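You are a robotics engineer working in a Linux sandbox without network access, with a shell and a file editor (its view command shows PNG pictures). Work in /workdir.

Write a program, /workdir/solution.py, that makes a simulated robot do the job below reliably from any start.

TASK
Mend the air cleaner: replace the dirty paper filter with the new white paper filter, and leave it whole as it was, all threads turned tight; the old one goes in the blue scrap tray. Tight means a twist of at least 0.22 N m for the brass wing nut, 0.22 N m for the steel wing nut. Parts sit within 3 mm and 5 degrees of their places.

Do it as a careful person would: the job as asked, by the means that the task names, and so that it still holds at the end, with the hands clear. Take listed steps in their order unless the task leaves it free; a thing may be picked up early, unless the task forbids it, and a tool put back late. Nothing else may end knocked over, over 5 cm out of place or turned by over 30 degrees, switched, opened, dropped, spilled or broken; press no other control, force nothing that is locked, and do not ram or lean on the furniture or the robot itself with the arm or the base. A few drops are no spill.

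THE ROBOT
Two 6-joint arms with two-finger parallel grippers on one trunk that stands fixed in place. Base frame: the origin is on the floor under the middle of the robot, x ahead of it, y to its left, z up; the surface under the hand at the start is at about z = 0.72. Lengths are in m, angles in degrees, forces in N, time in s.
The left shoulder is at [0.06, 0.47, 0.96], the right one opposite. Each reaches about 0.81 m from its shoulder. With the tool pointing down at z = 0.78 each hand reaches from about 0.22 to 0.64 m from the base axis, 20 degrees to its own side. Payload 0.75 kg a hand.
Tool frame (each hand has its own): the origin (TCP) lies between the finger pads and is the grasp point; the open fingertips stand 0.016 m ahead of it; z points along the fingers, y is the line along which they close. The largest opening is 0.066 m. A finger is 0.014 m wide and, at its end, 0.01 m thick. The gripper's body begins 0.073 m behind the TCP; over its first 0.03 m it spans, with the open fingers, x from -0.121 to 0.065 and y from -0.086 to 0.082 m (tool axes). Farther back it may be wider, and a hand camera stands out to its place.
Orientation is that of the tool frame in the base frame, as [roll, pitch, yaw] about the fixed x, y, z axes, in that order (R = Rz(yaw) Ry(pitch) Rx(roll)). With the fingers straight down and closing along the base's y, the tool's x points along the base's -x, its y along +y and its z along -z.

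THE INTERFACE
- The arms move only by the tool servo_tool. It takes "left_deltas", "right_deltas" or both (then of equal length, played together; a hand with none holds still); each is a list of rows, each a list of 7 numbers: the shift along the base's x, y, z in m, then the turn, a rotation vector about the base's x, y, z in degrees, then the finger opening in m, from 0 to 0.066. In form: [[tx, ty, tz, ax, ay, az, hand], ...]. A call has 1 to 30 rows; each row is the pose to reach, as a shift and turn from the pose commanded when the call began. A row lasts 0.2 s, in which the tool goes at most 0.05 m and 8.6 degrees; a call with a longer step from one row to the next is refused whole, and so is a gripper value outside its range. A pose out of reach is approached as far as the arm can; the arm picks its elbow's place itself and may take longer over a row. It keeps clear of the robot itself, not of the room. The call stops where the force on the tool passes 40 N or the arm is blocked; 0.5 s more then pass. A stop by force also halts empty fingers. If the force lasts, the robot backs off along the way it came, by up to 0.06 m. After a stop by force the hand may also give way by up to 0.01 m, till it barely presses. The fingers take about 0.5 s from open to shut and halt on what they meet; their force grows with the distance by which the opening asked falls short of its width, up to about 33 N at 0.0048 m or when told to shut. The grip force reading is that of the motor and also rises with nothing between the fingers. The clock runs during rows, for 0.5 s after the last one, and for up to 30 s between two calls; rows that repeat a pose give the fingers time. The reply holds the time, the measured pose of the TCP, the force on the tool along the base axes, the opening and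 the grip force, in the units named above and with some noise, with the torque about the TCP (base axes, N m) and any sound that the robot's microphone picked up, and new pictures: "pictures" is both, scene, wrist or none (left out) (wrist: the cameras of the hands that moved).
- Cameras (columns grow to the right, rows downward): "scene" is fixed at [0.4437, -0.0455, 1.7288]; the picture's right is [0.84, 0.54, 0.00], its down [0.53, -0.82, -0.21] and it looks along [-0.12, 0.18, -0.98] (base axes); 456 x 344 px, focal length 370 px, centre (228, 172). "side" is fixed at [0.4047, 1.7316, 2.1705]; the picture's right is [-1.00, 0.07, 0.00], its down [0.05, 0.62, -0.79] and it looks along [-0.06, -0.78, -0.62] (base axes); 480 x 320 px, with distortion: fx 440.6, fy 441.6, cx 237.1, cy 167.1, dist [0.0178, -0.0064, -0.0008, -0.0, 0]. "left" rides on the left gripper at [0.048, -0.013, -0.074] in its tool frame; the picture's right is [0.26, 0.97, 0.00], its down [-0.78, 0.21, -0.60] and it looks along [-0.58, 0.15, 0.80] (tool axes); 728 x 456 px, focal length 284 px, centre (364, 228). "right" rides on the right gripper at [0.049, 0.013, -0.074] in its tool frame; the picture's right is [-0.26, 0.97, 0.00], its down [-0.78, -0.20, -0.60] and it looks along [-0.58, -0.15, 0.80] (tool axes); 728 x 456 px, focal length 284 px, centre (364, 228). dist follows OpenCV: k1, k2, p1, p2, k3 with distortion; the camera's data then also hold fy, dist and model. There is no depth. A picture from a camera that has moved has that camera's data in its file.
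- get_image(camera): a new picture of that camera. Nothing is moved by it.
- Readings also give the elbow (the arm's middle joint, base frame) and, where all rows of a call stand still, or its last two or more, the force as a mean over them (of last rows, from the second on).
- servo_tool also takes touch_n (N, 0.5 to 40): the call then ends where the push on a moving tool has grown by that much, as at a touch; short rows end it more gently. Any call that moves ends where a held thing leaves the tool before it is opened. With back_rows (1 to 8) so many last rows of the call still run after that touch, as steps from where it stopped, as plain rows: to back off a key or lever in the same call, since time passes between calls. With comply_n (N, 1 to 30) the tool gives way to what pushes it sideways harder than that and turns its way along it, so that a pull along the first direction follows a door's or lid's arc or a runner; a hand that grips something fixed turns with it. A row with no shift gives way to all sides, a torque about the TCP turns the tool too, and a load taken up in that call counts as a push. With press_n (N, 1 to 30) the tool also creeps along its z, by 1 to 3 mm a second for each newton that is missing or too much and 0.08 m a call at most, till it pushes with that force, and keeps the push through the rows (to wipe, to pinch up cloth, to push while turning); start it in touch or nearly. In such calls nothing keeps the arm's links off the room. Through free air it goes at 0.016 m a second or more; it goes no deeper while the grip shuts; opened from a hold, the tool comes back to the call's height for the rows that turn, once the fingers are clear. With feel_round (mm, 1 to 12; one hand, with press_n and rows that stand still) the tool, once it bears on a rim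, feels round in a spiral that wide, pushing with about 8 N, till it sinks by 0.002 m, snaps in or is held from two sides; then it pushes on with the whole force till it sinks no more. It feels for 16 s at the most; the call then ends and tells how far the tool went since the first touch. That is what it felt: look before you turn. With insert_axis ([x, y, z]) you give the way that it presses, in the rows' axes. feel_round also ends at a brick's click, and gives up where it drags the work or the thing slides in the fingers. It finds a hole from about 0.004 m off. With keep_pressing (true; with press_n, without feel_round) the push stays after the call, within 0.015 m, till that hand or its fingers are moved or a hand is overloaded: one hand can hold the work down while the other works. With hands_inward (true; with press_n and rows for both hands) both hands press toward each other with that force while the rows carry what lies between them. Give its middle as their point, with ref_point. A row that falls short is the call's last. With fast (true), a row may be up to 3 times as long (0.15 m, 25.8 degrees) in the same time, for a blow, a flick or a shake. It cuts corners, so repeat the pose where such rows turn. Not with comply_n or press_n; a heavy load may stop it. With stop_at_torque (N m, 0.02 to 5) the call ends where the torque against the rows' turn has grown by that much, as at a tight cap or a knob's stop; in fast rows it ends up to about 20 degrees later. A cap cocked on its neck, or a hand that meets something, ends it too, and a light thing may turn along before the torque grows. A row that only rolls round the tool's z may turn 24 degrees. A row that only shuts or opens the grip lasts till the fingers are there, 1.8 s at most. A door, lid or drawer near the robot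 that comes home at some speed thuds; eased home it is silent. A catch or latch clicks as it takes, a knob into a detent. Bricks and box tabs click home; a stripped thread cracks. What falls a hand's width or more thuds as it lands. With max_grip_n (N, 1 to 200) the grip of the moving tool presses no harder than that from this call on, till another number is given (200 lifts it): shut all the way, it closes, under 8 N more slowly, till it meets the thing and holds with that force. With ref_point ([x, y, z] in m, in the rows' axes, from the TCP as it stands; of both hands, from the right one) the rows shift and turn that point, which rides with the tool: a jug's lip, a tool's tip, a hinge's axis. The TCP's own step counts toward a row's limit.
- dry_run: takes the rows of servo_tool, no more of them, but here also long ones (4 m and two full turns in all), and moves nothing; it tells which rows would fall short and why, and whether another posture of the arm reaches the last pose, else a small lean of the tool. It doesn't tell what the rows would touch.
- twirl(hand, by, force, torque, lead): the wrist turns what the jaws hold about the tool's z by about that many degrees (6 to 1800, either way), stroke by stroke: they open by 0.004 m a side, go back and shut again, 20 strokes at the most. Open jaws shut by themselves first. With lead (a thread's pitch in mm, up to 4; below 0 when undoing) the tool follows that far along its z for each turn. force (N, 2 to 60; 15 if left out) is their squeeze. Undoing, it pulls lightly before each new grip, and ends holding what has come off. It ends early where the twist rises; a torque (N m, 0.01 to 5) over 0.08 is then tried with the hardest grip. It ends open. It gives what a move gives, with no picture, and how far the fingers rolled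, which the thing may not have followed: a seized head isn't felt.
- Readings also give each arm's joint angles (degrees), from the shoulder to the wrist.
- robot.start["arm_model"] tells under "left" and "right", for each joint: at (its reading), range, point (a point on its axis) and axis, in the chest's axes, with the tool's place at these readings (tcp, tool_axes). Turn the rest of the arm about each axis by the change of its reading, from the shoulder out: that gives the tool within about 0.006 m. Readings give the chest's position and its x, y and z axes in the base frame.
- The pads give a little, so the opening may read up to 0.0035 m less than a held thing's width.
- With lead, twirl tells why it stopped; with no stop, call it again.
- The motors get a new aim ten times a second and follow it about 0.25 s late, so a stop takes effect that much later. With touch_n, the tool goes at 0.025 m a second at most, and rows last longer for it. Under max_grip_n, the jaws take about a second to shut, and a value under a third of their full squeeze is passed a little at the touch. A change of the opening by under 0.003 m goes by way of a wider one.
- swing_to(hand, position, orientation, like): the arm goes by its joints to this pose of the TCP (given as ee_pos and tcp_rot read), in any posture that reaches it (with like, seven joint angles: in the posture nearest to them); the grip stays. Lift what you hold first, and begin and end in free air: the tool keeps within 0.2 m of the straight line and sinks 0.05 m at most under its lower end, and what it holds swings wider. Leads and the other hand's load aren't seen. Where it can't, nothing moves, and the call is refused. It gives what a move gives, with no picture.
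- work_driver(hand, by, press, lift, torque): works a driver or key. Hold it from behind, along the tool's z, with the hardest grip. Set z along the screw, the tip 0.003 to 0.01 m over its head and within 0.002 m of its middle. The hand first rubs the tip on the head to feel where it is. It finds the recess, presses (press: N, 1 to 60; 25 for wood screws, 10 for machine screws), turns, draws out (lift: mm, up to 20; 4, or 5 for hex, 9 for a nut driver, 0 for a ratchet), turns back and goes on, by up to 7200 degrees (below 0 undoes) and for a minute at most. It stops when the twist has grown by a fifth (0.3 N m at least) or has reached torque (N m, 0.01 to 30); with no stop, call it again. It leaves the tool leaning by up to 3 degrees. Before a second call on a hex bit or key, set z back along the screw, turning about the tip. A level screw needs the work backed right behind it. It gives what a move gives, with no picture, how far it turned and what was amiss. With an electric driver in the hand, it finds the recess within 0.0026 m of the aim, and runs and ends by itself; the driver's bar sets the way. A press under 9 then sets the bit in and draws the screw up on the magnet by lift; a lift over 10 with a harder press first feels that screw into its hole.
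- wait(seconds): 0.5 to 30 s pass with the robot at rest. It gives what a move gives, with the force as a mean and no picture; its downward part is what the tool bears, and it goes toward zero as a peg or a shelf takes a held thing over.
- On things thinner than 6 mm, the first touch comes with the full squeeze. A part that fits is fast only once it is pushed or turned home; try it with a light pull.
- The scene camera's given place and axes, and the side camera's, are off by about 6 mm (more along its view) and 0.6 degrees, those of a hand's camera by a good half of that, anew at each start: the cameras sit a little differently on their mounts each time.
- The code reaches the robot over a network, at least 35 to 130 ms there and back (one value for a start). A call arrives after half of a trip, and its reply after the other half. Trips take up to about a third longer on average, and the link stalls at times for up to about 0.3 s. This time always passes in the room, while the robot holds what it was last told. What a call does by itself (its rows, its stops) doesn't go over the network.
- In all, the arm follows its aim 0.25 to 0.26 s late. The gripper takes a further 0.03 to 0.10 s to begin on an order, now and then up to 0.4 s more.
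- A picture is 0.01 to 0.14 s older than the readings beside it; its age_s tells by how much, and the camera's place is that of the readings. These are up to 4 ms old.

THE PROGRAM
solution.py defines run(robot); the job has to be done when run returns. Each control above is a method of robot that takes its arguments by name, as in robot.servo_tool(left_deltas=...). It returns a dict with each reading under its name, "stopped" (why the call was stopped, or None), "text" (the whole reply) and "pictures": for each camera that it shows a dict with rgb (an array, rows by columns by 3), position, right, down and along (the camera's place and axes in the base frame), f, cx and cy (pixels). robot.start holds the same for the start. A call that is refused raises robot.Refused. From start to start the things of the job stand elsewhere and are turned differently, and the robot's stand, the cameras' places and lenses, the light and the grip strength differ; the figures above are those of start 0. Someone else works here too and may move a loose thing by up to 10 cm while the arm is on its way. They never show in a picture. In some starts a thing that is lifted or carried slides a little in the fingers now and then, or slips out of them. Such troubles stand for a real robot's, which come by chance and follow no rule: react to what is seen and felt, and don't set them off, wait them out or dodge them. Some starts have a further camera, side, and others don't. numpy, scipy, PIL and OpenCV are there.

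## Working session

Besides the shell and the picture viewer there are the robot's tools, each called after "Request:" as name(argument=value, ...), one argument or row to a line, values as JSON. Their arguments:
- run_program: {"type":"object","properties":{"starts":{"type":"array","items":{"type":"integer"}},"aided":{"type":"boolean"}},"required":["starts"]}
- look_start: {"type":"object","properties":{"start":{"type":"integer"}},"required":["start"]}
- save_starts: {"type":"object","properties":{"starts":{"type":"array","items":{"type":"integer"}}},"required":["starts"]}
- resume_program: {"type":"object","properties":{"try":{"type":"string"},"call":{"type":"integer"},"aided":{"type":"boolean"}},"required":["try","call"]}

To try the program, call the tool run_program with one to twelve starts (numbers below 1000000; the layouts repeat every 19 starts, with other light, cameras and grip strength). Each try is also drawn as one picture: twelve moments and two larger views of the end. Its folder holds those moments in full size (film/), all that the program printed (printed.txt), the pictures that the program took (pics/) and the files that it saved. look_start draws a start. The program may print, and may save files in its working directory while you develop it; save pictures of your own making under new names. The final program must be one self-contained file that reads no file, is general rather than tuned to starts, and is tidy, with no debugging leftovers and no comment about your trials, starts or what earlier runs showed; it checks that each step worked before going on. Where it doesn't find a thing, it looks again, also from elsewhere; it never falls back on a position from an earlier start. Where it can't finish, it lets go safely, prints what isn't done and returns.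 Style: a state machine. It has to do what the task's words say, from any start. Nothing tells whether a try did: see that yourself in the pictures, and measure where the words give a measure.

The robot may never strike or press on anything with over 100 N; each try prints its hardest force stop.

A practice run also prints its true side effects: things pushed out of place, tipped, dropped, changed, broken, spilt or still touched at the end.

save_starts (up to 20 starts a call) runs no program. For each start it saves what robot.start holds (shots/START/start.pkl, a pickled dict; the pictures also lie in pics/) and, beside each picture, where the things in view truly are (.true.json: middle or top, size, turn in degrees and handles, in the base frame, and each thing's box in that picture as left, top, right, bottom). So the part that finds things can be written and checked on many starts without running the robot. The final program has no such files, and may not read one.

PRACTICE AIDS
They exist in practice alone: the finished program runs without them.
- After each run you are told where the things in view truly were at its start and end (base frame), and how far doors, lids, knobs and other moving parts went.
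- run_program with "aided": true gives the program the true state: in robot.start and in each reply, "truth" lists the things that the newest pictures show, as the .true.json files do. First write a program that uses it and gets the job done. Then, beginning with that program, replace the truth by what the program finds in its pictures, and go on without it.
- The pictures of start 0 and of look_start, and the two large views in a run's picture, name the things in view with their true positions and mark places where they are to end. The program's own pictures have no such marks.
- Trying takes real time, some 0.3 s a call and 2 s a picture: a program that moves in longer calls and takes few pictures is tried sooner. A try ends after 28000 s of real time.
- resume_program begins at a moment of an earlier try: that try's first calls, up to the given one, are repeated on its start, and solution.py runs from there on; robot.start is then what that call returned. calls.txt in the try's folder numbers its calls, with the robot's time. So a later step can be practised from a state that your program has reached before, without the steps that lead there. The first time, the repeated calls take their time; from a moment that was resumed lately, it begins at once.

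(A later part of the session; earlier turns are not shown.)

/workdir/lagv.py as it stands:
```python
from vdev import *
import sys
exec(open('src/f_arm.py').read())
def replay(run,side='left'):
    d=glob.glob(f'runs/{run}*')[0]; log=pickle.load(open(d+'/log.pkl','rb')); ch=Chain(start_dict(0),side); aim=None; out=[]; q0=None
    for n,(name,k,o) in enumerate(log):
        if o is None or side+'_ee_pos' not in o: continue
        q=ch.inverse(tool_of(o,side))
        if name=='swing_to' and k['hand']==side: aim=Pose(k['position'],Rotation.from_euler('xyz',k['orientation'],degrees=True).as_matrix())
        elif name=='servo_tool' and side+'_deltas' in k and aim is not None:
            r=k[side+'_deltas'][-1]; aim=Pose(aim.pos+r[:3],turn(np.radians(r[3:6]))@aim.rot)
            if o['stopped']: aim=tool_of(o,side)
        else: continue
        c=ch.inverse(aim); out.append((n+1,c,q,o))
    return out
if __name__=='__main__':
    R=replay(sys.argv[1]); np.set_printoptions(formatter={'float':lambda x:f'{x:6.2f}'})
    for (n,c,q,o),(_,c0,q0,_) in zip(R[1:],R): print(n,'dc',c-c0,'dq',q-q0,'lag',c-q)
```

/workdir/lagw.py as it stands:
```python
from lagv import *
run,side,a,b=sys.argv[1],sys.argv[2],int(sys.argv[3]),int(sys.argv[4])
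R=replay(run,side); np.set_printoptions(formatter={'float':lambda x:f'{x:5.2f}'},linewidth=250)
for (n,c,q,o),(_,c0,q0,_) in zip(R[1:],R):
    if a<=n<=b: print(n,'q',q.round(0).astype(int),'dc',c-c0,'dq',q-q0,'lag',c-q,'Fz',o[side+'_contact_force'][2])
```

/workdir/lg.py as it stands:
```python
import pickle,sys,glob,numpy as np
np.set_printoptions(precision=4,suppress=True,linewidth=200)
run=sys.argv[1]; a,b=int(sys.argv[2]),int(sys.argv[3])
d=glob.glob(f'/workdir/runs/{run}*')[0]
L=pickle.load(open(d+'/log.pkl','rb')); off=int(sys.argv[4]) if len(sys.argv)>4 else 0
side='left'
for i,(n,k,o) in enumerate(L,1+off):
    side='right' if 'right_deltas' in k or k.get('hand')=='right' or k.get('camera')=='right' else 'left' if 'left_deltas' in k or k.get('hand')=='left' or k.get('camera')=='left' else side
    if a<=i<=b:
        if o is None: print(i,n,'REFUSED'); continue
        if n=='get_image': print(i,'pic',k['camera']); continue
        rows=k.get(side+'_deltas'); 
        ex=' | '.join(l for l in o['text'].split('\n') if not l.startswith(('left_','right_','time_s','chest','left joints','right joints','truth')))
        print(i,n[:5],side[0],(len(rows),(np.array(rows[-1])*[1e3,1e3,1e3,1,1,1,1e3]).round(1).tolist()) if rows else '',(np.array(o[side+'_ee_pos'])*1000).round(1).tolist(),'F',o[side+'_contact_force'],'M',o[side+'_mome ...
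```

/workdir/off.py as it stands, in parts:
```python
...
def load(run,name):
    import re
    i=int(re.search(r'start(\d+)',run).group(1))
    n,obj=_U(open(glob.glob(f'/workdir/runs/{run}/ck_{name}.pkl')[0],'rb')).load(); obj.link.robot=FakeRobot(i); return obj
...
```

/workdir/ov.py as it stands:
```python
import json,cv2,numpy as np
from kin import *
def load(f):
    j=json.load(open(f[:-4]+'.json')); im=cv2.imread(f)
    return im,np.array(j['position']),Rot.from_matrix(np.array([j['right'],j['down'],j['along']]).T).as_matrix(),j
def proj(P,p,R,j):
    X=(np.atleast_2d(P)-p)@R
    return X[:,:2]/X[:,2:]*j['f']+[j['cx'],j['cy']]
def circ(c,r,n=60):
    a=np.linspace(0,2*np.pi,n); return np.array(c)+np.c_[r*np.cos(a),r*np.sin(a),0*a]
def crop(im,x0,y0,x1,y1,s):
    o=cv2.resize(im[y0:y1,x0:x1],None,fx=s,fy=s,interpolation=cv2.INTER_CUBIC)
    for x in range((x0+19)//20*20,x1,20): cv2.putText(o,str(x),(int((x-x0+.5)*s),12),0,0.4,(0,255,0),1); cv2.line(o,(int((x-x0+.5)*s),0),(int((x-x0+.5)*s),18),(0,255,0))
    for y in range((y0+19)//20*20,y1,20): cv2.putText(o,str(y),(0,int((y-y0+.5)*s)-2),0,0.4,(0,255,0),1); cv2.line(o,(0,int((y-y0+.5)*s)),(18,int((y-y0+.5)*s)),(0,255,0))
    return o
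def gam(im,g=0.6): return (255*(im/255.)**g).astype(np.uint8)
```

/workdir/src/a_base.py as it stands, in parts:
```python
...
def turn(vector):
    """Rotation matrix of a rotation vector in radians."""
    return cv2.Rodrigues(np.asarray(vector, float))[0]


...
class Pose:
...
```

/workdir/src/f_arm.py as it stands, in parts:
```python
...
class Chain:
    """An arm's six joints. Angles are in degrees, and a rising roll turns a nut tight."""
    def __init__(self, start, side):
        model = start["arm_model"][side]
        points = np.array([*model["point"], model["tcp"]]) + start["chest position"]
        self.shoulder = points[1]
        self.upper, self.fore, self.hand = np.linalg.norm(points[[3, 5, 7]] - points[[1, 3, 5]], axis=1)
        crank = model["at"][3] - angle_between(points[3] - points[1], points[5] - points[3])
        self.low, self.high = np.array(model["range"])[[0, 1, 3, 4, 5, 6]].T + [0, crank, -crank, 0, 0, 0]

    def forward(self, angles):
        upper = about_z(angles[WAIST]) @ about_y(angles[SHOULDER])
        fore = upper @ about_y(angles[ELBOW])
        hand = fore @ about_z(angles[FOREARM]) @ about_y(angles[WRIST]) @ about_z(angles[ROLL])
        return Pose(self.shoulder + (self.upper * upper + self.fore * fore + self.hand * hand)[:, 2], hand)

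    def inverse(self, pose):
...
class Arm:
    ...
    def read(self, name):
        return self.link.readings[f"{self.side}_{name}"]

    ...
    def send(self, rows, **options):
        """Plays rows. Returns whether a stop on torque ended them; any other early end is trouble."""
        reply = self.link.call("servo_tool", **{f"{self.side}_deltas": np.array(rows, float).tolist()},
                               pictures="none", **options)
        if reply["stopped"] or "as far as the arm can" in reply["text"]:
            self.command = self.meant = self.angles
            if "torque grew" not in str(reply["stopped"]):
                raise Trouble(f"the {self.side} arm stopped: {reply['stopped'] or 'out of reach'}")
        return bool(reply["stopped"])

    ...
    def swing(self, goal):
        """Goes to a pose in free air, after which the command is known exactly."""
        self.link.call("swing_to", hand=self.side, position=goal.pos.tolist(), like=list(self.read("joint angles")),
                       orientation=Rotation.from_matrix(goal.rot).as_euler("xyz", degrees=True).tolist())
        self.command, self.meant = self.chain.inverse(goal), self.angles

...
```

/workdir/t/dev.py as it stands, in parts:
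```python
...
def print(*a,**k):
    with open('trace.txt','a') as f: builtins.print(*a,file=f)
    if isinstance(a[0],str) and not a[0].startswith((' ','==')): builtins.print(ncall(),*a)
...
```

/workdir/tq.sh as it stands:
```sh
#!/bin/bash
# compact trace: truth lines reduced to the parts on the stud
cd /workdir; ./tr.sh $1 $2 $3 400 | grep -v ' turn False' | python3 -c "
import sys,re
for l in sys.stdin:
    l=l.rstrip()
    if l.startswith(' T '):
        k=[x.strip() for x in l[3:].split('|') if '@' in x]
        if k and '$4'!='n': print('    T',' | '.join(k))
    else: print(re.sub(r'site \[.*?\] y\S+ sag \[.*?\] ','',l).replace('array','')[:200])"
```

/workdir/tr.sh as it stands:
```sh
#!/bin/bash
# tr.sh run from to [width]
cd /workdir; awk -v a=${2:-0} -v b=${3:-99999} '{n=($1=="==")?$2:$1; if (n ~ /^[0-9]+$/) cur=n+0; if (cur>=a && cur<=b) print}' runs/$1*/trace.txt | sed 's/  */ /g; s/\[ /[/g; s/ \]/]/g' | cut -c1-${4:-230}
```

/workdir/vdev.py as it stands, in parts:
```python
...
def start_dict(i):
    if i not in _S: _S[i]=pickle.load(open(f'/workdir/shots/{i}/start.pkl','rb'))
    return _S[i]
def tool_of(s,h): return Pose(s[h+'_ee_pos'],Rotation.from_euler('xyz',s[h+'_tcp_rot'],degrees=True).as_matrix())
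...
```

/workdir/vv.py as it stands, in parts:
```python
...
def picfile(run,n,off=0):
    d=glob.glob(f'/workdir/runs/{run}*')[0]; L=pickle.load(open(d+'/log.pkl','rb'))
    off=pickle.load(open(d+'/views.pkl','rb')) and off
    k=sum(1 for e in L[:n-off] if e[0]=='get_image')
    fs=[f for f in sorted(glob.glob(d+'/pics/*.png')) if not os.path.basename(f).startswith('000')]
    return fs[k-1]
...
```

```bash
cd /workdir && python3 lagw.py 029_start0 left 412 470 | cut -c1-175; python3 lg.py 029_start0 450 462 | cut -c1-260
```

```text
412 q [-51  54  45   1  80  -1] dc [ 0.00  0.25  0.67 -0.00 -0.92 -0.03] dq [ 0.05  0.22  0.66 -0.10 -0.88  0.15] lag [ 0.02 -0.24 -0.18 -0.07 -0.07 -0.13] Fz 4.6
413 q [-51  54  46   1  80  -1] dc [ 0.00  0.27  0.63  0.00 -0.90 -0.03] dq [-0.00  0.42  0.41  0.00 -0.73 -0.02] lag [ 0.03 -0.39  0.03 -0.07 -0.24 -0.13] Fz 3.9
414 q [-51  55  47   1  78  -1] dc [ 0.00  0.29  0.60  0.00 -0.89 -0.03] dq [ 0.01  0.21  0.91  0.00 -1.12 -0.01] lag [ 0.02 -0.31 -0.28 -0.07 -0.00 -0.15] Fz 2.1
415 q [-51  55  46   2  78  -1] dc [ 0.00  0.17  0.35  0.58 -0.52 -0.34] dq [ 0.01  0.38 -0.06  0.41  0.09 -0.37] lag [ 0.00 -0.52  0.13  0.10 -0.61 -0.12] Fz 1.8
416 q [-51  55  47   2  78  -1] dc [ 0.00  0.18  0.34  0.00 -0.51  0.00] dq [-0.07  0.06  0.48  0.01 -0.84 -0.09] lag [ 0.07 -0.40 -0.02  0.09 -0.29 -0.03] Fz 3.9
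417 q [-51  55  47   2  77  -1] dc [ 0.00  0.18  0.33 -0.00 -0.51 -0.03] dq [-0.04  0.28 -0.03 -0.10 -0.15 -0.12] lag [ 0.11 -0.50  0.34  0.19 -0.65  0.06] Fz 7.9
418 q [-51  55  47   2  77  -1] dc [ 0.00  0.19  0.31  0.00 -0.50 -0.00] dq [-0.03 -0.06  0.21  0.11 -0.35 -0.06] lag [ 0.13 -0.25  0.44  0.09 -0.81  0.12] Fz 14.2
419 q [-51  55  47   2  77  -1] dc [-0.14 -1.07 -0.83 -0.17  0.65 -0.10] dq [ 0.01  0.05 -0.12 -0.11  0.16  0.03] lag [-0.01 -1.38 -0.27  0.02 -0.32 -0.01] Fz -7.6
420 q [-51  55  47   2  77  89] dc [ 0.00  0.00 -0.00 -0.00  0.00 91.19] dq [-0.19 -0.16  0.35  0.10 -0.01 90.49] lag [ 0.18 -1.22 -0.62 -0.08 -0.31  0.69] Fz 1.6
421 q [-51  55  47   2  78 -90] dc [-0.06 -0.10  0.22  0.00 -0.12 -180.06] dq [ 0.08  0.08 -0.20 -0.00  0.21 -179.52] lag [ 0.05 -1.39 -0.20 -0.07 -0.65  0.15] Fz 0.0
422 q [-51  55  47   2  77  90] dc [ 0.00 -0.00  0.00 -0.00 -0.00 180.06] dq [ 0.19 -0.06  0.25  0.10 -0.28 179.76] lag [-0.14 -1.33 -0.44 -0.18 -0.36  0.45] Fz 0.5
423 q [-51  55  47   2  77 -90] dc [ 0.05 -0.06  0.18 -0.00 -0.13 -179.95] dq [-0.03  0.00 -0.06 -0.21  0.05 -179.68] lag [-0.06 -1.39 -0.20  0.03 -0.54  0.18] Fz 3.3
424 q [-51  55  48   2  77  89] dc [ 0.00  0.00  0.00 -0.00 -0.00 179.95] dq [-0.00 -0.03  0.17  0.00 -0.13 179.59] lag [-0.05 -1.37 -0.36  0.02 -0.41  0.54] Fz 2.5
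425 q [-51  55  48   2  77 -90] dc [ 0.00 -0.04  0.19  0.00 -0.15 -180.00] dq [-0.01 -0.09  0.18  0.00 -0.20 -179.62] lag [-0.03 -1.32 -0.36  0.02 -0.36  0.15] Fz 4.9
426 q [-51  55  48   2  77  89] dc [ 0.00 -0.00  0.00 -0.00  0.00 180.00] dq [ 0.01  0.05  0.02  0.11 -0.16 179.49] lag [-0.05 -1.37 -0.38 -0.08 -0.20  0.67] Fz 6.0
427 q [-51  55  48   2  77 -90] dc [ 0.01  0.01  0.09  0.00 -0.10 -179.99] dq [-0.03  0.04 -0.10 -0.00  0.15 -179.63] lag [-0.00 -1.40 -0.19 -0.08 -0.44  0.31] Fz -1.0
428 q [-51  55  48   2  77  89] dc [ 0.00 -0.00  0.00 -0.00 -0.00 179.99] dq [ 0.06 -0.03  0.19 -0.10 -0.25 179.78] lag [-0.06 -1.37 -0.38  0.02 -0.19  0.52] Fz 6.7
429 q [-51  55  48   2  77 -90] dc [ 0.01  0.01  0.09  0.00 -0.10 -180.00] dq [-0.05 -0.11  0.04  0.10  0.06 -179.47] lag [-0.01 -1.24 -0.33 -0.08 -0.35 -0.01] Fz 5.0
430 q [-51  55  48   2  77  89] dc [ 0.00 -0.00  0.00 -0.00 -0.00 180.00] dq [-0.00 -0.04  0.19  0.01 -0.23 179.39] lag [-0.01 -1.21 -0.52 -0.08 -0.12  0.59] Fz 8.5
431 q [-51  55  48   2  76 -90] dc [ 0.00  0.04  0.17  0.00 -0.21 -180.00] dq [ 0.01 -0.00  0.02 -0.11 -0.04 -179.37] lag [-0.02 -1.17 -0.37  0.03 -0.29 -0.04] Fz 0.1
432 q [-51  55  48   2  76  90] dc [ 0.00 -0.00  0.00 -0.00 -0.00 180.00] dq [ 0.02  0.09 -0.07  0.10 -0.02 179.70] lag [-0.04 -1.26 -0.30 -0.08 -0.27  0.26] Fz 1.1
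433 q [-51  55  48   2  76 -90] dc [ 0.01  0.07  0.12  0.00 -0.19 -179.99] dq [ 0.01  0.01 -0.02 -0.00 -0.00 -179.69] lag [-0.04 -1.20 -0.17 -0.08 -0.46 -0.04] Fz 2.0
434 q [-51  55  48   2  76  89] dc [ 0.00 -0.00  0.00 -0.00 -0.00 179.99] dq [-0.04 -0.02  0.16 -0.10 -0.13 179.38] lag [-0.00 -1.18 -0.34  0.02 -0.33  0.57] Fz 8.1
435 q [-51  55  48   2  76 -90] dc [-0.01  0.05  0.14  0.00 -0.19 -180.02] dq [-0.03 -0.03  0.22  0.10 -0.30 -179.66] lag [ 0.01 -1.10 -0.42 -0.08 -0.22  0.21] Fz 5.1
436 q [-51  55  48   2  76  90] dc [ 0.00 -0.00  0.00 -0.00 -0.00 180.02] dq [ 0.06 -0.01  0.10 -0.10 -0.08 179.79] lag [-0.05 -1.09 -0.52  0.02 -0.14  0.44] Fz 1.1
437 q [-51  55  48   2  76 -90] dc [ 0.00  0.03  0.10  0.00 -0.13 -180.00] dq [-0.04  0.01 -0.10 -0.00  0.08 -179.54] lag [-0.01 -1.07 -0.32  0.03 -0.34 -0.02] Fz 5.8
438 q [-51  55  49   2  76  90] dc [ 0.00 -0.00  0.00 -0.00 -0.00 180.00] dq [ 0.03 -0.01  0.13  0.11 -0.11 179.51] lag [-0.04 -1.06 -0.45 -0.08 -0.23  0.47] Fz -0.6
439 q [-51  55  48   2  76 -90] dc [ 0.01  0.04  0.10  0.00 -0.14 -179.99] dq [-0.02  0.09 -0.01 -0.00 -0.09 -179.52] lag [-0.01 -1.12 -0.33 -0.08 -0.28 -0.00] Fz 0.6
440 q [-51  55  49   2  76  89] dc [ 0.00 -0.00  0.00 -0.00 -0.00 179.99] dq [-0.03  0.04  0.03  0.01 -0.04 179.17] lag [ 0.01 -1.15 -0.36 -0.08 -0.24  0.82] Fz 0.7
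441 q [-51  55  49   2  76 -90] dc [-0.01  0.01 -0.02  0.00  0.01 -180.00] dq [ 0.01 -0.01  0.02 -0.11 -0.04 -179.06] lag [-0.00 -1.13 -0.40  0.03 -0.19 -0.12] Fz 0.0
442 q [-51  55  49   2  76  89] dc [ 0.00 -0.00  0.00 -0.00 -0.00 180.00] dq [ 0.08  0.10 -0.04  0.01 -0.03 179.08] lag [-0.08 -1.23 -0.36  0.02 -0.16  0.81] Fz 0.3
443 q [-51  55  48   2  76 -90] dc [ 0.01 -0.01 -0.08 -0.00  0.09 -179.98] dq [-0.02 -0.00 -0.01 -0.01 -0.01 -179.12] lag [-0.05 -1.23 -0.43  0.02 -0.06 -0.06] Fz -0.1
444 q [-51  55  49   1  76   7] dc [ 0.05  1.19  0.51 -0.09 -0.05 96.96] dq [ 0.00 -0.04  0.08 -0.06 -0.11 96.90] lag [ 0.00  0.00  0.00  0.00  0.00  0.00] Fz 0.8
445 q [-51  55  49   1  76   7] dc [ 0.00  0.00  0.00 -0.00  0.00  2.20] dq [ 0.00  0.03 -0.06 -0.00  0.02  0.20] lag [-0.00 -0.03  0.06  0.00 -0.02  2.00] Fz 0.5
446 q [-51  55  48   1  76   9] dc [ 0.00  0.00  0.00  0.00  0.00  1.75] dq [ 0.00  0.05 -0.09 -0.00  0.10  1.60] lag [-0.00 -0.08  0.15  0.00 -0.12  2.15] Fz 0.4
447 q [-51  55  48   1  76  10] dc [ 0.00  0.00  0.00  0.00  0.00  1.67] dq [ 0.04 -0.02  0.03 -0.12 -0.03  1.57] lag [-0.04 -0.06  0.12  0.12 -0.09  2.25] Fz 0.0
448 q [-51  55  48   1  76  12] dc [ 0.00  0.00  0.00  0.00  0.00  1.47] dq [ 0.08  0.01 -0.01 -0.22  0.01  1.63] lag [-0.12 -0.07  0.13  0.34 -0.10  2.08] Fz -0.1
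449 q [-51  55  48   1  76  13] dc [ 0.00  0.00  0.00  0.00  0.00  1.36] dq [ 0.01  0.00  0.02 -0.01 -0.04  1.21] lag [-0.13 -0.07  0.12  0.35 -0.06  2.22] Fz 3.6
450 q [-51  55  49   1  76  14] dc [ 0.00  0.00  0.00  0.00  0.00  1.21] dq [-0.00 -0.03  0.06 -0.01 -0.05  1.10] lag [-0.13 -0.04  0.06  0.36 -0.01  2.33] Fz 1.2
451 q [-51  55  49   1  76  16] dc [-0.00 -0.00  0.00  0.00 -0.00  1.05] dq [-0.00 -0.00  0.00 -0.01 -0.03  1.30] lag [-0.13 -0.04  0.05  0.38  0.01  2.08] Fz 2.8
452 q [-51  55  49   1  76  17] dc [ 0.00  0.00  0.00  0.00  0.00  1.31] dq [ 0.01 -0.00  0.00 -0.01 -0.02  1.12] lag [-0.14 -0.03  0.05  0.39  0.04  2.27] Fz 4.5
453 q [-51  55  49   1  76  18] dc [ 0.00  0.00  0.00  0.00  0.00  1.20] dq [ 0.03  0.01 -0.01 -0.12  0.01  1.56] lag [-0.17 -0.04  0.06  0.50  0.03  1.92] Fz 0.5
454 q [-51  55  49   1  75  20] dc [ 0.00  0.00  0.00  0.00  0.00  1.40] dq [-0.03 -0.05  0.09  0.08 -0.10  1.25] lag [-0.14  0.01 -0.03  0.42  0.12  2.07] Fz 0.2
455 q [-51  55  49   1  75  20] dc [ 0.00  0.00  0.00  0.00  0.00  1.13] dq [ 0.00 -0.01  0.02 -0.01 -0.02  0.70] lag [-0.14  0.02 -0.05  0.43  0.14  2.50] Fz -0.3
456 q [-51  55  49   1  75  22] dc [ 0.00  0.00  0.00  0.00  0.00  1.29] dq [ 0.04  0.02 -0.04 -0.12  0.02  2.07] lag [-0.18 -0.00 -0.00  0.55  0.12  1.73] Fz 0.8
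457 q [-51  55  49   1  75  23] dc [ 0.00  0.00  0.00  0.00  0.00  1.41] dq [ 0.01 -0.03  0.05 -0.01 -0.04  0.81] lag [-0.19  0.02 -0.06  0.56  0.16  2.32] Fz 0.8
458 q [-51  55  49   1  75  25] dc [ 0.00  0.00  0.00  0.00  0.00  1.45] dq [ 0.04  0.03 -0.04 -0.12  0.02  2.17] lag [-0.22 -0.01 -0.02  0.68  0.14  1.61] Fz 2.5
459 q [-51  55  49   1  75  26] dc [ 0.00  0.00  0.00  0.00  0.00  1.46] dq [-0.05 -0.02  0.01  0.12  0.03  1.23] lag [-0.18  0.01 -0.03  0.56  0.11  1.84] Fz -0.2
460 q [-51  55  49   1  76  28] dc [ 0.00  0.00  0.00  0.00  0.00  1.66] dq [ 0.04  0.02 -0.04 -0.11  0.04  1.67] lag [-0.22 -0.01  0.01  0.67  0.07  1.84] Fz 0.2
461 q [-51  55  49   1  75  30] dc [ 0.00  0.00  0.00  0.00 -0.00  1.73] dq [ 0.00 -0.00  0.01 -0.02 -0.03  2.01] lag [-0.22 -0.01  0.00  0.70  0.10  1.56] Fz -0.1
462 q [-51  55  49   1  76  32] dc [ 0.00  0.00  0.00  0.00  0.00  1.81] dq [-0.01  0.04 -0.07  0.04  0.10  1.49] lag [-0.21 -0.04  0.07  0.66  0.00  1.88] Fz 3.4
463 q [-51  55  49   1  76  34] dc [ 0.00  0.00  0.00  0.00  0.00  1.68] dq [ 0.01 -0.02  0.04 -0.02 -0.05  1.91] lag [-0.22 -0.02  0.03  0.68  0.05  1.66] Fz 0.1
464 q [-51  55  48   1  76  36] dc [ 0.00  0.00  0.00  0.00  0.00  2.04] dq [ 0.05  0.06 -0.14 -0.14  0.24  2.78] lag [-0.27 -0.08  0.17  0.82 -0.19  0.92] Fz -0.6
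465 q [-51  55  48   1  76  38] dc [ 0.00  0.00  0.00  0.00  0.00  2.14] dq [ 0.08 -0.01  0.05 -0.16 -0.07  2.12] lag [-0.35 -0.07  0.12  0.98 -0.12  0.94] Fz -0.3
466 q [-51  55  48   1  76  40] dc [ 0.00  0.00  0.00  0.00  0.00  2.14] dq [-0.02  0.05 -0.10  0.05  0.10  1.87] lag [-0.33 -0.12  0.22  0.93 -0.23  1.21] Fz 0.3
467 q [-51  55  48   0  76  43] dc [ 0.00  0.00  0.00  0.00  0.00  1.93] dq [ 0.02 -0.08  0.13 -0.09 -0.14  2.24] lag [-0.35 -0.04  0.08  1.02 -0.08  0.90] Fz 0.0
468 q [-51  55  48   1  76  45] dc [-0.00 -0.00  0.00  0.00  0.00  2.20] dq [-0.02  0.05 -0.08  0.05  0.08  1.97] lag [-0.33 -0.09  0.16  0.97 -0.16  1.13] Fz -0.5
469 q [-51  56  48   1  76  47] dc [ 0.00  0.00  0.00  0.00  0.00  2.17] dq [ 0.02  0.16 -0.32 -0.01  0.42  2.63] lag [-0.35 -0.25  0.48  0.98 -0.58  0.68] Fz -0.3
470 q [-51  55  48   0  76  49] dc [ 0.00  0.00  0.00  0.00  0.00  2.20] dq [ 0.00 -0.02  0.03 -0.01 -0.03  2.11] lag [-0.36 -0.24  0.45  0.99 -0.55  0.77] Fz 0.0
450 servo l (2, [0.0, 0.0, 0.0, 0.0, 0.0, -1.2, 0.0]) [406.4, 49.5, 863.1] F [0.6, -0.6, 1.2] M 0.38 w 0.0148 33.3 t 828.3 
451 servo l (2, [0.0, 0.0, 0.0, 0.0, 0.0, -1.1, 0.0]) [406.4, 49.4, 863.1] F [5.3, -7.9, 2.8] M 0.32 w 0.0148 33.5 t 829.3 
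452 servo l (2, [0.0, 0.0, 0.0, 0.0, 0.0, -1.3, 0.0]) [406.5, 49.4, 863.1] F [8.4, -10.7, 4.5] M 0.34 w 0.0149 33.1 t 830.3 
453 servo l (2, [0.0, 0.0, 0.0, 0.0, 0.0, -1.2, 0.0]) [406.4, 49.3, 863.1] F [-2.9, 2.6, 0.5] M 0.3 w 0.0152 33.1 t 831.3 
454 servo l (2, [0.0, 0.0, 0.0, 0.0, 0.0, -1.4, 0.0]) [406.4, 49.3, 863.1] F [-0.6, 0.0, 0.2] M 0.36 w 0.0153 32.9 t 832.3 
455 servo l (2, [0.0, 0.0, 0.0, 0.0, 0.0, -1.1, 0.0]) [406.4, 49.3, 863.1] F [-0.2, -0.2, -0.3] M 0.32 w 0.015 33.1 t 833.4 
456 servo l (2, [0.0, 0.0, 0.0, 0.0, 0.0, -1.3, 0.0]) [406.4, 49.2, 863.1] F [-3.7, 4.0, 0.8] M 0.3 w 0.0151 32.2 t 834.4 
457 servo l (2, [0.0, 0.0, 0.0, 0.0, 0.0, -1.4, 0.0]) [406.4, 49.3, 863.1] F [-0.8, 0.8, 0.8] M 0.28 w 0.0151 32.9 t 835.4 
458 servo l (2, [0.0, 0.0, 0.0, 0.0, 0.0, -1.5, 0.0]) [406.4, 49.2, 863.0] F [6.9, -7.7, 2.5] M 0.28 w 0.0152 33.2 t 836.4 
459 servo l (2, [0.0, 0.0, 0.0, 0.0, 0.0, -1.5, 0.0]) [406.3, 49.3, 863.1] F [-1.6, 2.2, -0.2] M 0.23 w 0.0155 33.1 t 837.4 
460 servo l (2, [0.0, 0.0, 0.0, 0.0, 0.0, -1.7, 0.0]) [406.3, 49.3, 863.1] F [-4.0, 3.0, 0.2] M 0.22 w 0.0155 32.8 t 838.5 
461 servo l (2, [0.0, 0.0, 0.0, 0.0, 0.0, -1.7, 0.0]) [406.3, 49.2, 863.1] F [-2.8, 3.8, -0.1] M 0.2 w 0.0156 33.0 t 839.5 
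462 servo l (2, [0.0, 0.0, 0.0, 0.0, 0.0, -1.8, 0.0]) [406.3, 49.3, 863.1] F [7.1, -8.0, 3.4] M 0.22 w 0.0156 33.1 t 840.5 
```

```bash
cd /workdir && cat > lagh.py <<'EOF'
from vdev import *
import sys
exec(open('src/f_arm.py').read())
def replay(run,side,H):
    d=glob.glob(f'runs/{run}*')[0]; log=pickle.load(open(d+'/log.pkl','rb')); ch=Chain(start_dict(0),side); aim=None; out=[]; q0=None
    for n,(name,k,o) in enumerate(log):
        if o is None or side+'_ee_pos' not in o: continue
        q=ch.inverse(tool_of(o,side))
        if name=='swing_to' and k['hand']==side: aim=Pose(k['position'],Rotation.from_euler('xyz',k['orientation'],degrees=True).as_matrix())
        elif name=='servo_tool' and side+'_deltas' in k and aim is not None:
            r=k[side+'_deltas'][-1]; c0=ch.inverse(aim); aim=Pose(aim.pos+r[:3],turn(np.radians(r[3:6]))@aim.rot)
            if o['stopped']:
                if H==0: aim=tool_of(o,side)
                if H==1: c0[5]=q[5]; aim=ch.forward(c0)
                if H==2: aim=ch.forward(q+c0-q0)
                print('stop',n+1,o['stopped'][:60]) if H==0 else None
        else: continue
        q0=q; c=ch.inverse(aim); out.append((n+1,c,q,o))
    return out
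run,side,a,b=sys.argv[1],sys.argv[2],int(sys.argv[3]),int(sys.argv[4])
np.set_printoptions(formatter={'float':lambda x:f'{x:5.2f}'},linewidth=250)
Rs=[replay(run,side,H) for H in range(3)]
for i in range(1,len(Rs[0])):
    n,c,q,o=Rs[0][i]
    if a<=n<=b: print(n,'dir',np.sign((c-Rs[0][i-1][1]).round(2)).astype(int),*[R[i][1]-q for R in Rs[1:]])
EOF
python3 lagh.py 029_start0 left 492 512; python3 lagh.py 029_start1 left 455 472
```

```text
stop 444 stopped in row 12 (left hand): the torque grew by the amount
stop 472 stopped in row 3 (left hand): the torque grew by the amount 
stop 676 stopped in row 14 (left hand): the torque grew by the amount
492 dir [0 0 0 0 0 1] [-0.06 -1.17 -0.58 -0.01  0.09  3.06] [ 0.02 -0.95 -0.97 -0.08  0.57  4.30]
493 dir [ 1 -1 -1 -1 -1 -1] [-0.01 -2.36 -1.16 -0.34 -0.08  1.23] [ 0.07 -2.15 -1.55 -0.42  0.40  2.48]
494 dir [0 0 0 0 0 0] [ 0.02 -2.28 -1.22 -0.15  0.03  1.42] [ 0.11 -2.06 -1.62 -0.23  0.51  2.67]
495 dir [ 1 -1 -1 -1  1 -1] [ 0.21 -2.54 -1.34 -0.31  0.52  1.23] [ 0.30 -2.30 -1.76 -0.40  1.00  2.48]
497 dir [ 1 -1  1 -1 -1 -1] [ 0.09 -2.63 -0.08  0.11 -0.26  0.64] [ 0.29 -2.70  0.07 -0.24 -0.39  2.07]
498 dir [ 1 -1  1 -1 -1 -1] [ 0.01 -2.20 -0.67 -0.16  0.31  0.67] [ 0.06 -2.41 -0.29 -0.12 -0.18  1.86]
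499 dir [ 1  1  1 -1 -1 -1] [ 0.09 -0.10 -0.47 -0.24  0.27  1.17] [ 0.04 -0.15 -0.38  0.15  0.06  2.01]
501 dir [-1  1  1 -1 -1  1] [-0.07 -0.25  0.01 -0.43 -0.27  1.71] [-0.12 -0.29  0.10 -0.00 -0.49  2.49]
503 dir [-1  1  1 -1 -1  1] [-0.03 -0.18 -0.22 -0.19  0.06  1.64] [-0.08 -0.22 -0.13  0.26 -0.17  2.38]
505 dir [0 0 0 1 0 0] [ 0.04 -0.13 -0.69  0.23  0.58  1.13] [-0.01 -0.17 -0.59  0.68  0.34  1.87]
506 dir [ 0  1  0 -1  1  1] [ 0.08 -0.18 -0.51 -0.55  0.64  1.66] [ 0.02 -0.22 -0.41 -0.13  0.41  2.44]
507 dir [ 1  1  0 -1 -1  1] [ 0.13 -0.07 -0.50 -0.27  0.28  1.42] [ 0.08 -0.11 -0.40  0.16  0.05  2.19]
508 dir [ 0  1 -1 -1 -1  1] [ 0.00 -0.28 -0.87 -0.06 -0.17  1.14] [-0.05 -0.32 -0.77  0.38 -0.41  1.90]
509 dir [ 1  1 -1 -1 -1  1] [ 0.04 -0.26 -0.82 -0.07 -0.23  1.19] [-0.01 -0.30 -0.72  0.37 -0.47  1.94]
510 dir [-1 -1 -1  1  1 -1] [-0.02 -1.51 -1.62  0.18  1.27  0.43] [-0.07 -1.56 -1.52  0.58  1.04  1.24]
511 dir [0 0 0 0 0 0] [-0.01 -1.51 -1.55  0.16  1.20  0.46] [-0.06 -1.56 -1.45  0.56  0.97  1.27]
512 dir [ 1 -1 -1  1  1 -1] [ 0.13 -2.42 -1.14 -0.12  0.53  1.18] [ 0.08 -2.48 -1.03  0.24  0.31  2.06]
stop 417 stopped in row 15 (left hand): the torque grew by the amount
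stop 648 stopped in row 13 (left hand): the torque grew by the amount
stop 664 stopped in row 3 (left hand): the torque grew by the amount 
456 dir [ 1  1  1 -1 -1  1] [ 0.17 -0.82  0.94 -0.64 -1.10  1.44] [ 0.28 -0.75  0.91 -0.89 -0.99  1.64]
458 dir [ 1  1  1 -1 -1  1] [ 0.18 -0.67  0.79 -0.58 -1.04  1.10] [ 0.29 -0.61  0.75 -0.83 -0.92  1.31]
460 dir [0 0 0 1 1 0] [ 0.08 -0.66  0.40 -0.28  0.09  1.06] [ 0.19 -0.59  0.36 -0.51  0.21  1.25]
461 dir [ 0  0  0 -1 -1  0] [ 0.08 -0.72  0.31 -0.46 -0.66  1.05] [ 0.19 -0.65  0.27 -0.70 -0.53  1.24]
462 dir [ 0  0  0 -1 -1  0] [-0.01 -0.70  0.25 -0.14 -0.75  0.69] [ 0.10 -0.64  0.21 -0.38 -0.63  0.89]
463 dir [ 0  0  0 -1 -1  0] [-0.03 -0.76  0.26 -0.36 -0.55  1.08] [ 0.08 -0.70  0.23 -0.61 -0.43  1.28]
464 dir [ 0  0  0 -1 -1  0] [-0.05 -0.75  0.23 -0.38 -0.66  0.83] [ 0.07 -0.69  0.19 -0.63 -0.54  1.03]
465 dir [ 0  0  0 -1 -1  0] [-0.03 -0.78  0.24 -0.36 -0.72  0.80] [ 0.08 -0.71  0.20 -0.61 -0.60  1.00]
466 dir [ 0  0  0  0 -1  0] [-0.04 -0.75  0.17 -0.34 -0.82  0.86] [ 0.07 -0.69  0.13 -0.59 -0.69  1.07]
467 dir [ 0  0  0  0 -1  0] [-0.03 -0.79  0.14 -0.17 -0.36  0.91] [ 0.08 -0.73  0.11 -0.42 -0.23  1.12]
468 dir [ 0  1 -1 -1 -1 -1] [ 0.00 -0.49 -0.50 -0.10 -0.27  0.48] [ 0.11 -0.43 -0.53 -0.36 -0.15  0.70]
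469 dir [ 0  1 -1 -1 -1  1] [ 0.03 -0.34 -0.58 -0.15 -0.18  0.73] [ 0.14 -0.27 -0.62 -0.41 -0.06  0.94]
470 dir [ 0  1 -1 -1 -1  1] [ 0.01  0.05 -0.62 -0.02 -0.35  0.72] [ 0.12  0.11 -0.66 -0.28 -0.23  0.93]
471 dir [-1  1 -1 -1 -1  1] [-0.50  0.66 -0.58 -0.06 -0.58  0.99] [-0.39  0.72 -0.62 -0.32 -0.46  1.21]
472 dir [ 1 -1 -1  1  1 -1] [-0.19 -1.30 -0.98  0.14  0.27  0.54] [-0.08 -1.24 -1.00 -0.13  0.38  0.76]
```

```bash
cd /workdir && grep -n "==\|^[A-Z]\|plan" runs/029_start14/trace.txt | cut -c1-140 | sed 's/^[0-9]*://' | tail -48; ./tq.sh 029_start14 355 420
```

```text
   plan right lean -2 take 46 None leave 29 [ 0.355 -0.305  0.72 ]
== 180 GRASP brass wing nut sim 350 real 726
== 191 UNSCREW brass wing nut sim 378 real 776
== 222 LIFT_OFF brass wing nut sim 474 real 970
== 233 SET_DOWN brass wing nut sim 484 real 997
== 248 CHOOSE brass wing nut sim 503 real 1039
   plan right lean 20 take -158 None leave -177 [ 0.447  -0.2625  0.724 ]
== 248 GRASP dirty filter sim 503 real 1039
== 261 LIFT_OFF dirty filter sim 530 real 1084
== 282 SET_DOWN dirty filter sim 553 real 1130
== 299 CHOOSE dirty filter sim 572 real 1168
   plan left lean 35 take 123 [0.4755 0.2118 0.72  ] leave 102 None
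== 299 PICK_UP new filter sim 572 real 1168
== 319 PUT_ON new filter sim 600 real 1206
== 353 CHECK new filter sim 639 real 1275
== 354 CHOOSE new filter sim 639 real 1280
   plan right lean -2 take 14 [ 0.3589 -0.3034  0.72  ] leave 47 None
== 354 PICK_UP brass wing nut sim 639 real 1280
== 372 PUT_ON brass wing nut sim 665 real 1314
PUT_ON: the brass wing nut does not go down to its seat
== 385 RECOVER brass wing nut sim 699 real 1378
== 389 PUT_ON brass wing nut sim 703 real 1385
PUT_ON: the brass wing nut does not go down to its seat
== 400 RECOVER brass wing nut sim 716 real 1411
== 404 SET_DOWN brass wing nut sim 720 real 1419
== 421 CHOOSE brass wing nut sim 749 real 1484
   plan right lean -2 take 15 [ 0.3585 -0.3032  0.72  ] leave 47 None
== 421 PICK_UP brass wing nut sim 749 real 1484
== 440 PUT_ON brass wing nut sim 768 real 1517
== 455 TIGHTEN brass wing nut sim 788 real 1559
== 535 CHECK brass wing nut sim 971 real 1926
== 536 CHOOSE brass wing nut sim 971 real 1930
   plan right lean 20 take -144 [0.3704 0.0864 0.72  ] leave -158 None
== 536 PICK_UP foam sleeve sim 971 real 1930
PICK_UP: the right arm cannot reach [0.351 0.047 0.777]
== 555 RECOVER foam sleeve sim 1000 real 1972
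RECOVER: the right arm stopped: out of reach
== 556 RECOVER foam sleeve sim 1001 real 1973
== 559 SURVEY foam sleeve sim 1004 real 1978
== 571 CHOOSE foam sleeve sim 1025 real 2012
   plan right lean 20 take -144 [0.3687 0.0866 0.72  ] leave -158 None
== 571 PICK_UP foam sleeve sim 1025 real 2013
== 599 PUT_ON foam sleeve sim 1061 real 2068
PUT_ON: the foam sleeve does not go down to its seat
== 634 RECOVER foam sleeve sim 1102 real 2151
== 651 PUT_ON foam sleeve sim 1120 real 2183
PUT_ON: the foam sleeve does not go down to its seat
== 684 LEAVE foam sleeve sim 1156 real 2255
 358 bench (([358.6, -300.5, 716.9]), 7) 0.95 T brass [358 -300] z0 t0 y7.0 | base [0.456, -0.05] y-90.0
 360 bench (([358.2, -302.8, 721.]), 7) 0.83 T brass [358 -300] z0 t0 y7.0 | base [0.456, -0.05] y-90.0
 362 bench (([358.3, -303.6, 721.4]), 7) 0.85 T brass [358 -300] z0 t0 y7.0 | base [0.456, -0.05] y-90.0
 365 trim 3 rounds left [2.4 0.7 0.]
 367 slide True off [2.6 1.3 1.9] F [-5.5, -4.3, 5.1]
 368 trim 1 rounds left [0.3 0.1 0.3]
 369 grip (0, 200.0) w 0.0156 f 33.2
 372 hold [0.2 0. 20.2] ax [-0.6 -0.2] w 0.0156 H0.98/1 T brass [361 -298] z33 t0 y7.0 | base [0.456, -0.05] y-90.0
== 372 PUT_ON brass wing nut sim 665 real 1314
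 374 inspect ok new f[0.3 1. 63.9] HELD [3.4 -4.1 194.2] tilt [9.1 -9.4] hold [-1.7 0.2 28.7] H0.71/21 0.86 0.86 n0.91
    T brass@[-5 -4] z203 t1 y22.0 | white@[1 0] z66 t0
 377 inspect ok new f[0.4 0.9 64.2] HELD [-7.3 7.4 187.2] tilt [14.4 -13.1] hold [-5.8 -1. 25.7] H0.73/14 0.88 0.85 n0.97
    T brass@[3 4] z193 t2 y22.0 | white@[1 0] z66 t0
 383 trim 6 rounds left [0.7 0.5 0.1]
 384 dip F [-14.8, -14.4, 1.2] h 174.6 at [-0.5 -0.1 174.6]
 385 slide False off [-4.8 -4.8 29.9] F [4.0, 3.6, 15.4] h 174.2
PUT_ON: the brass wing nut does not go down to its seat
== 385 RECOVER brass wing nut sim 699 real 1378
 389 slide True off [0.3 0. -4.8] F [-0.8, 0.5, -5.8] h 189.0
== 389 PUT_ON brass wing nut sim 703 real 1385
 391 inspect ok new f[0.3 1.1 64.6] HELD [-7.4 8.7 201.7] tilt [17.1 -16.9] hold [-5.8 -0.7 24.5] H0.75/4 0.94 0.98 n0.96
    T brass@[3 3] z205 t5 y22.0 | white@[1 0] z66 t0
 394 inspect ok new f[0.4 1.1 64.6] HELD [-6.7 6.2 186.4] tilt [12.5 -13.2] hold [-5.2 -0.6 24.6] H0.74/8 0.97 0.97 n0.97
    T brass@[1 3] z191 t1 y22.0 | white@[1 0] z66 t0
 398 trim 4 rounds left [4.2 0.5 0.]
 399 dip F [-13.1, -14.3, 4.3] h 175.2 at [-0.3 -0.2 175.2]
 400 slide False off [-4.8 -4.2 31.2] F [13.7, 14.6, 9.6] h 175.3
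PUT_ON: the brass wing nut does not go down to its seat
== 400 RECOVER brass wing nut sim 716 real 1411
 404 slide True off [0.1 -0.8 -6.1] F [10.7, 10.9, -0.9] h 187.4
== 404 SET_DOWN brass wing nut sim 720 real 1419
 406 hold [-2.3 0.5 22.8] ax [11.8 -0.2] w 0.0143 H0.76/17 T brass [356 -305] z53 t17 y6.0 | base [0.456, -0.05] y-90.0
 411 slide True off [-1.2 -0.1 1.] F [-0.5, 0.2, 4.0] h 12.0
 417 slide False off [3.6 1.8 20.6] F [-8.7, -3.9, 14.6] h -0.4
 419 grip (0.046,) w 0.0456 f 0.0
```

```bash
cd /workdir && python3 vv.py 029_start14 372,374,377,391,394,406 3 270,130,470,330 2.5 && python3 - <<'EOF'
import cv2
im=cv2.imread('/workdir/tmp/a.png'); print(im.shape)
EOF
```

```text
(1000, 1500, 3)
```

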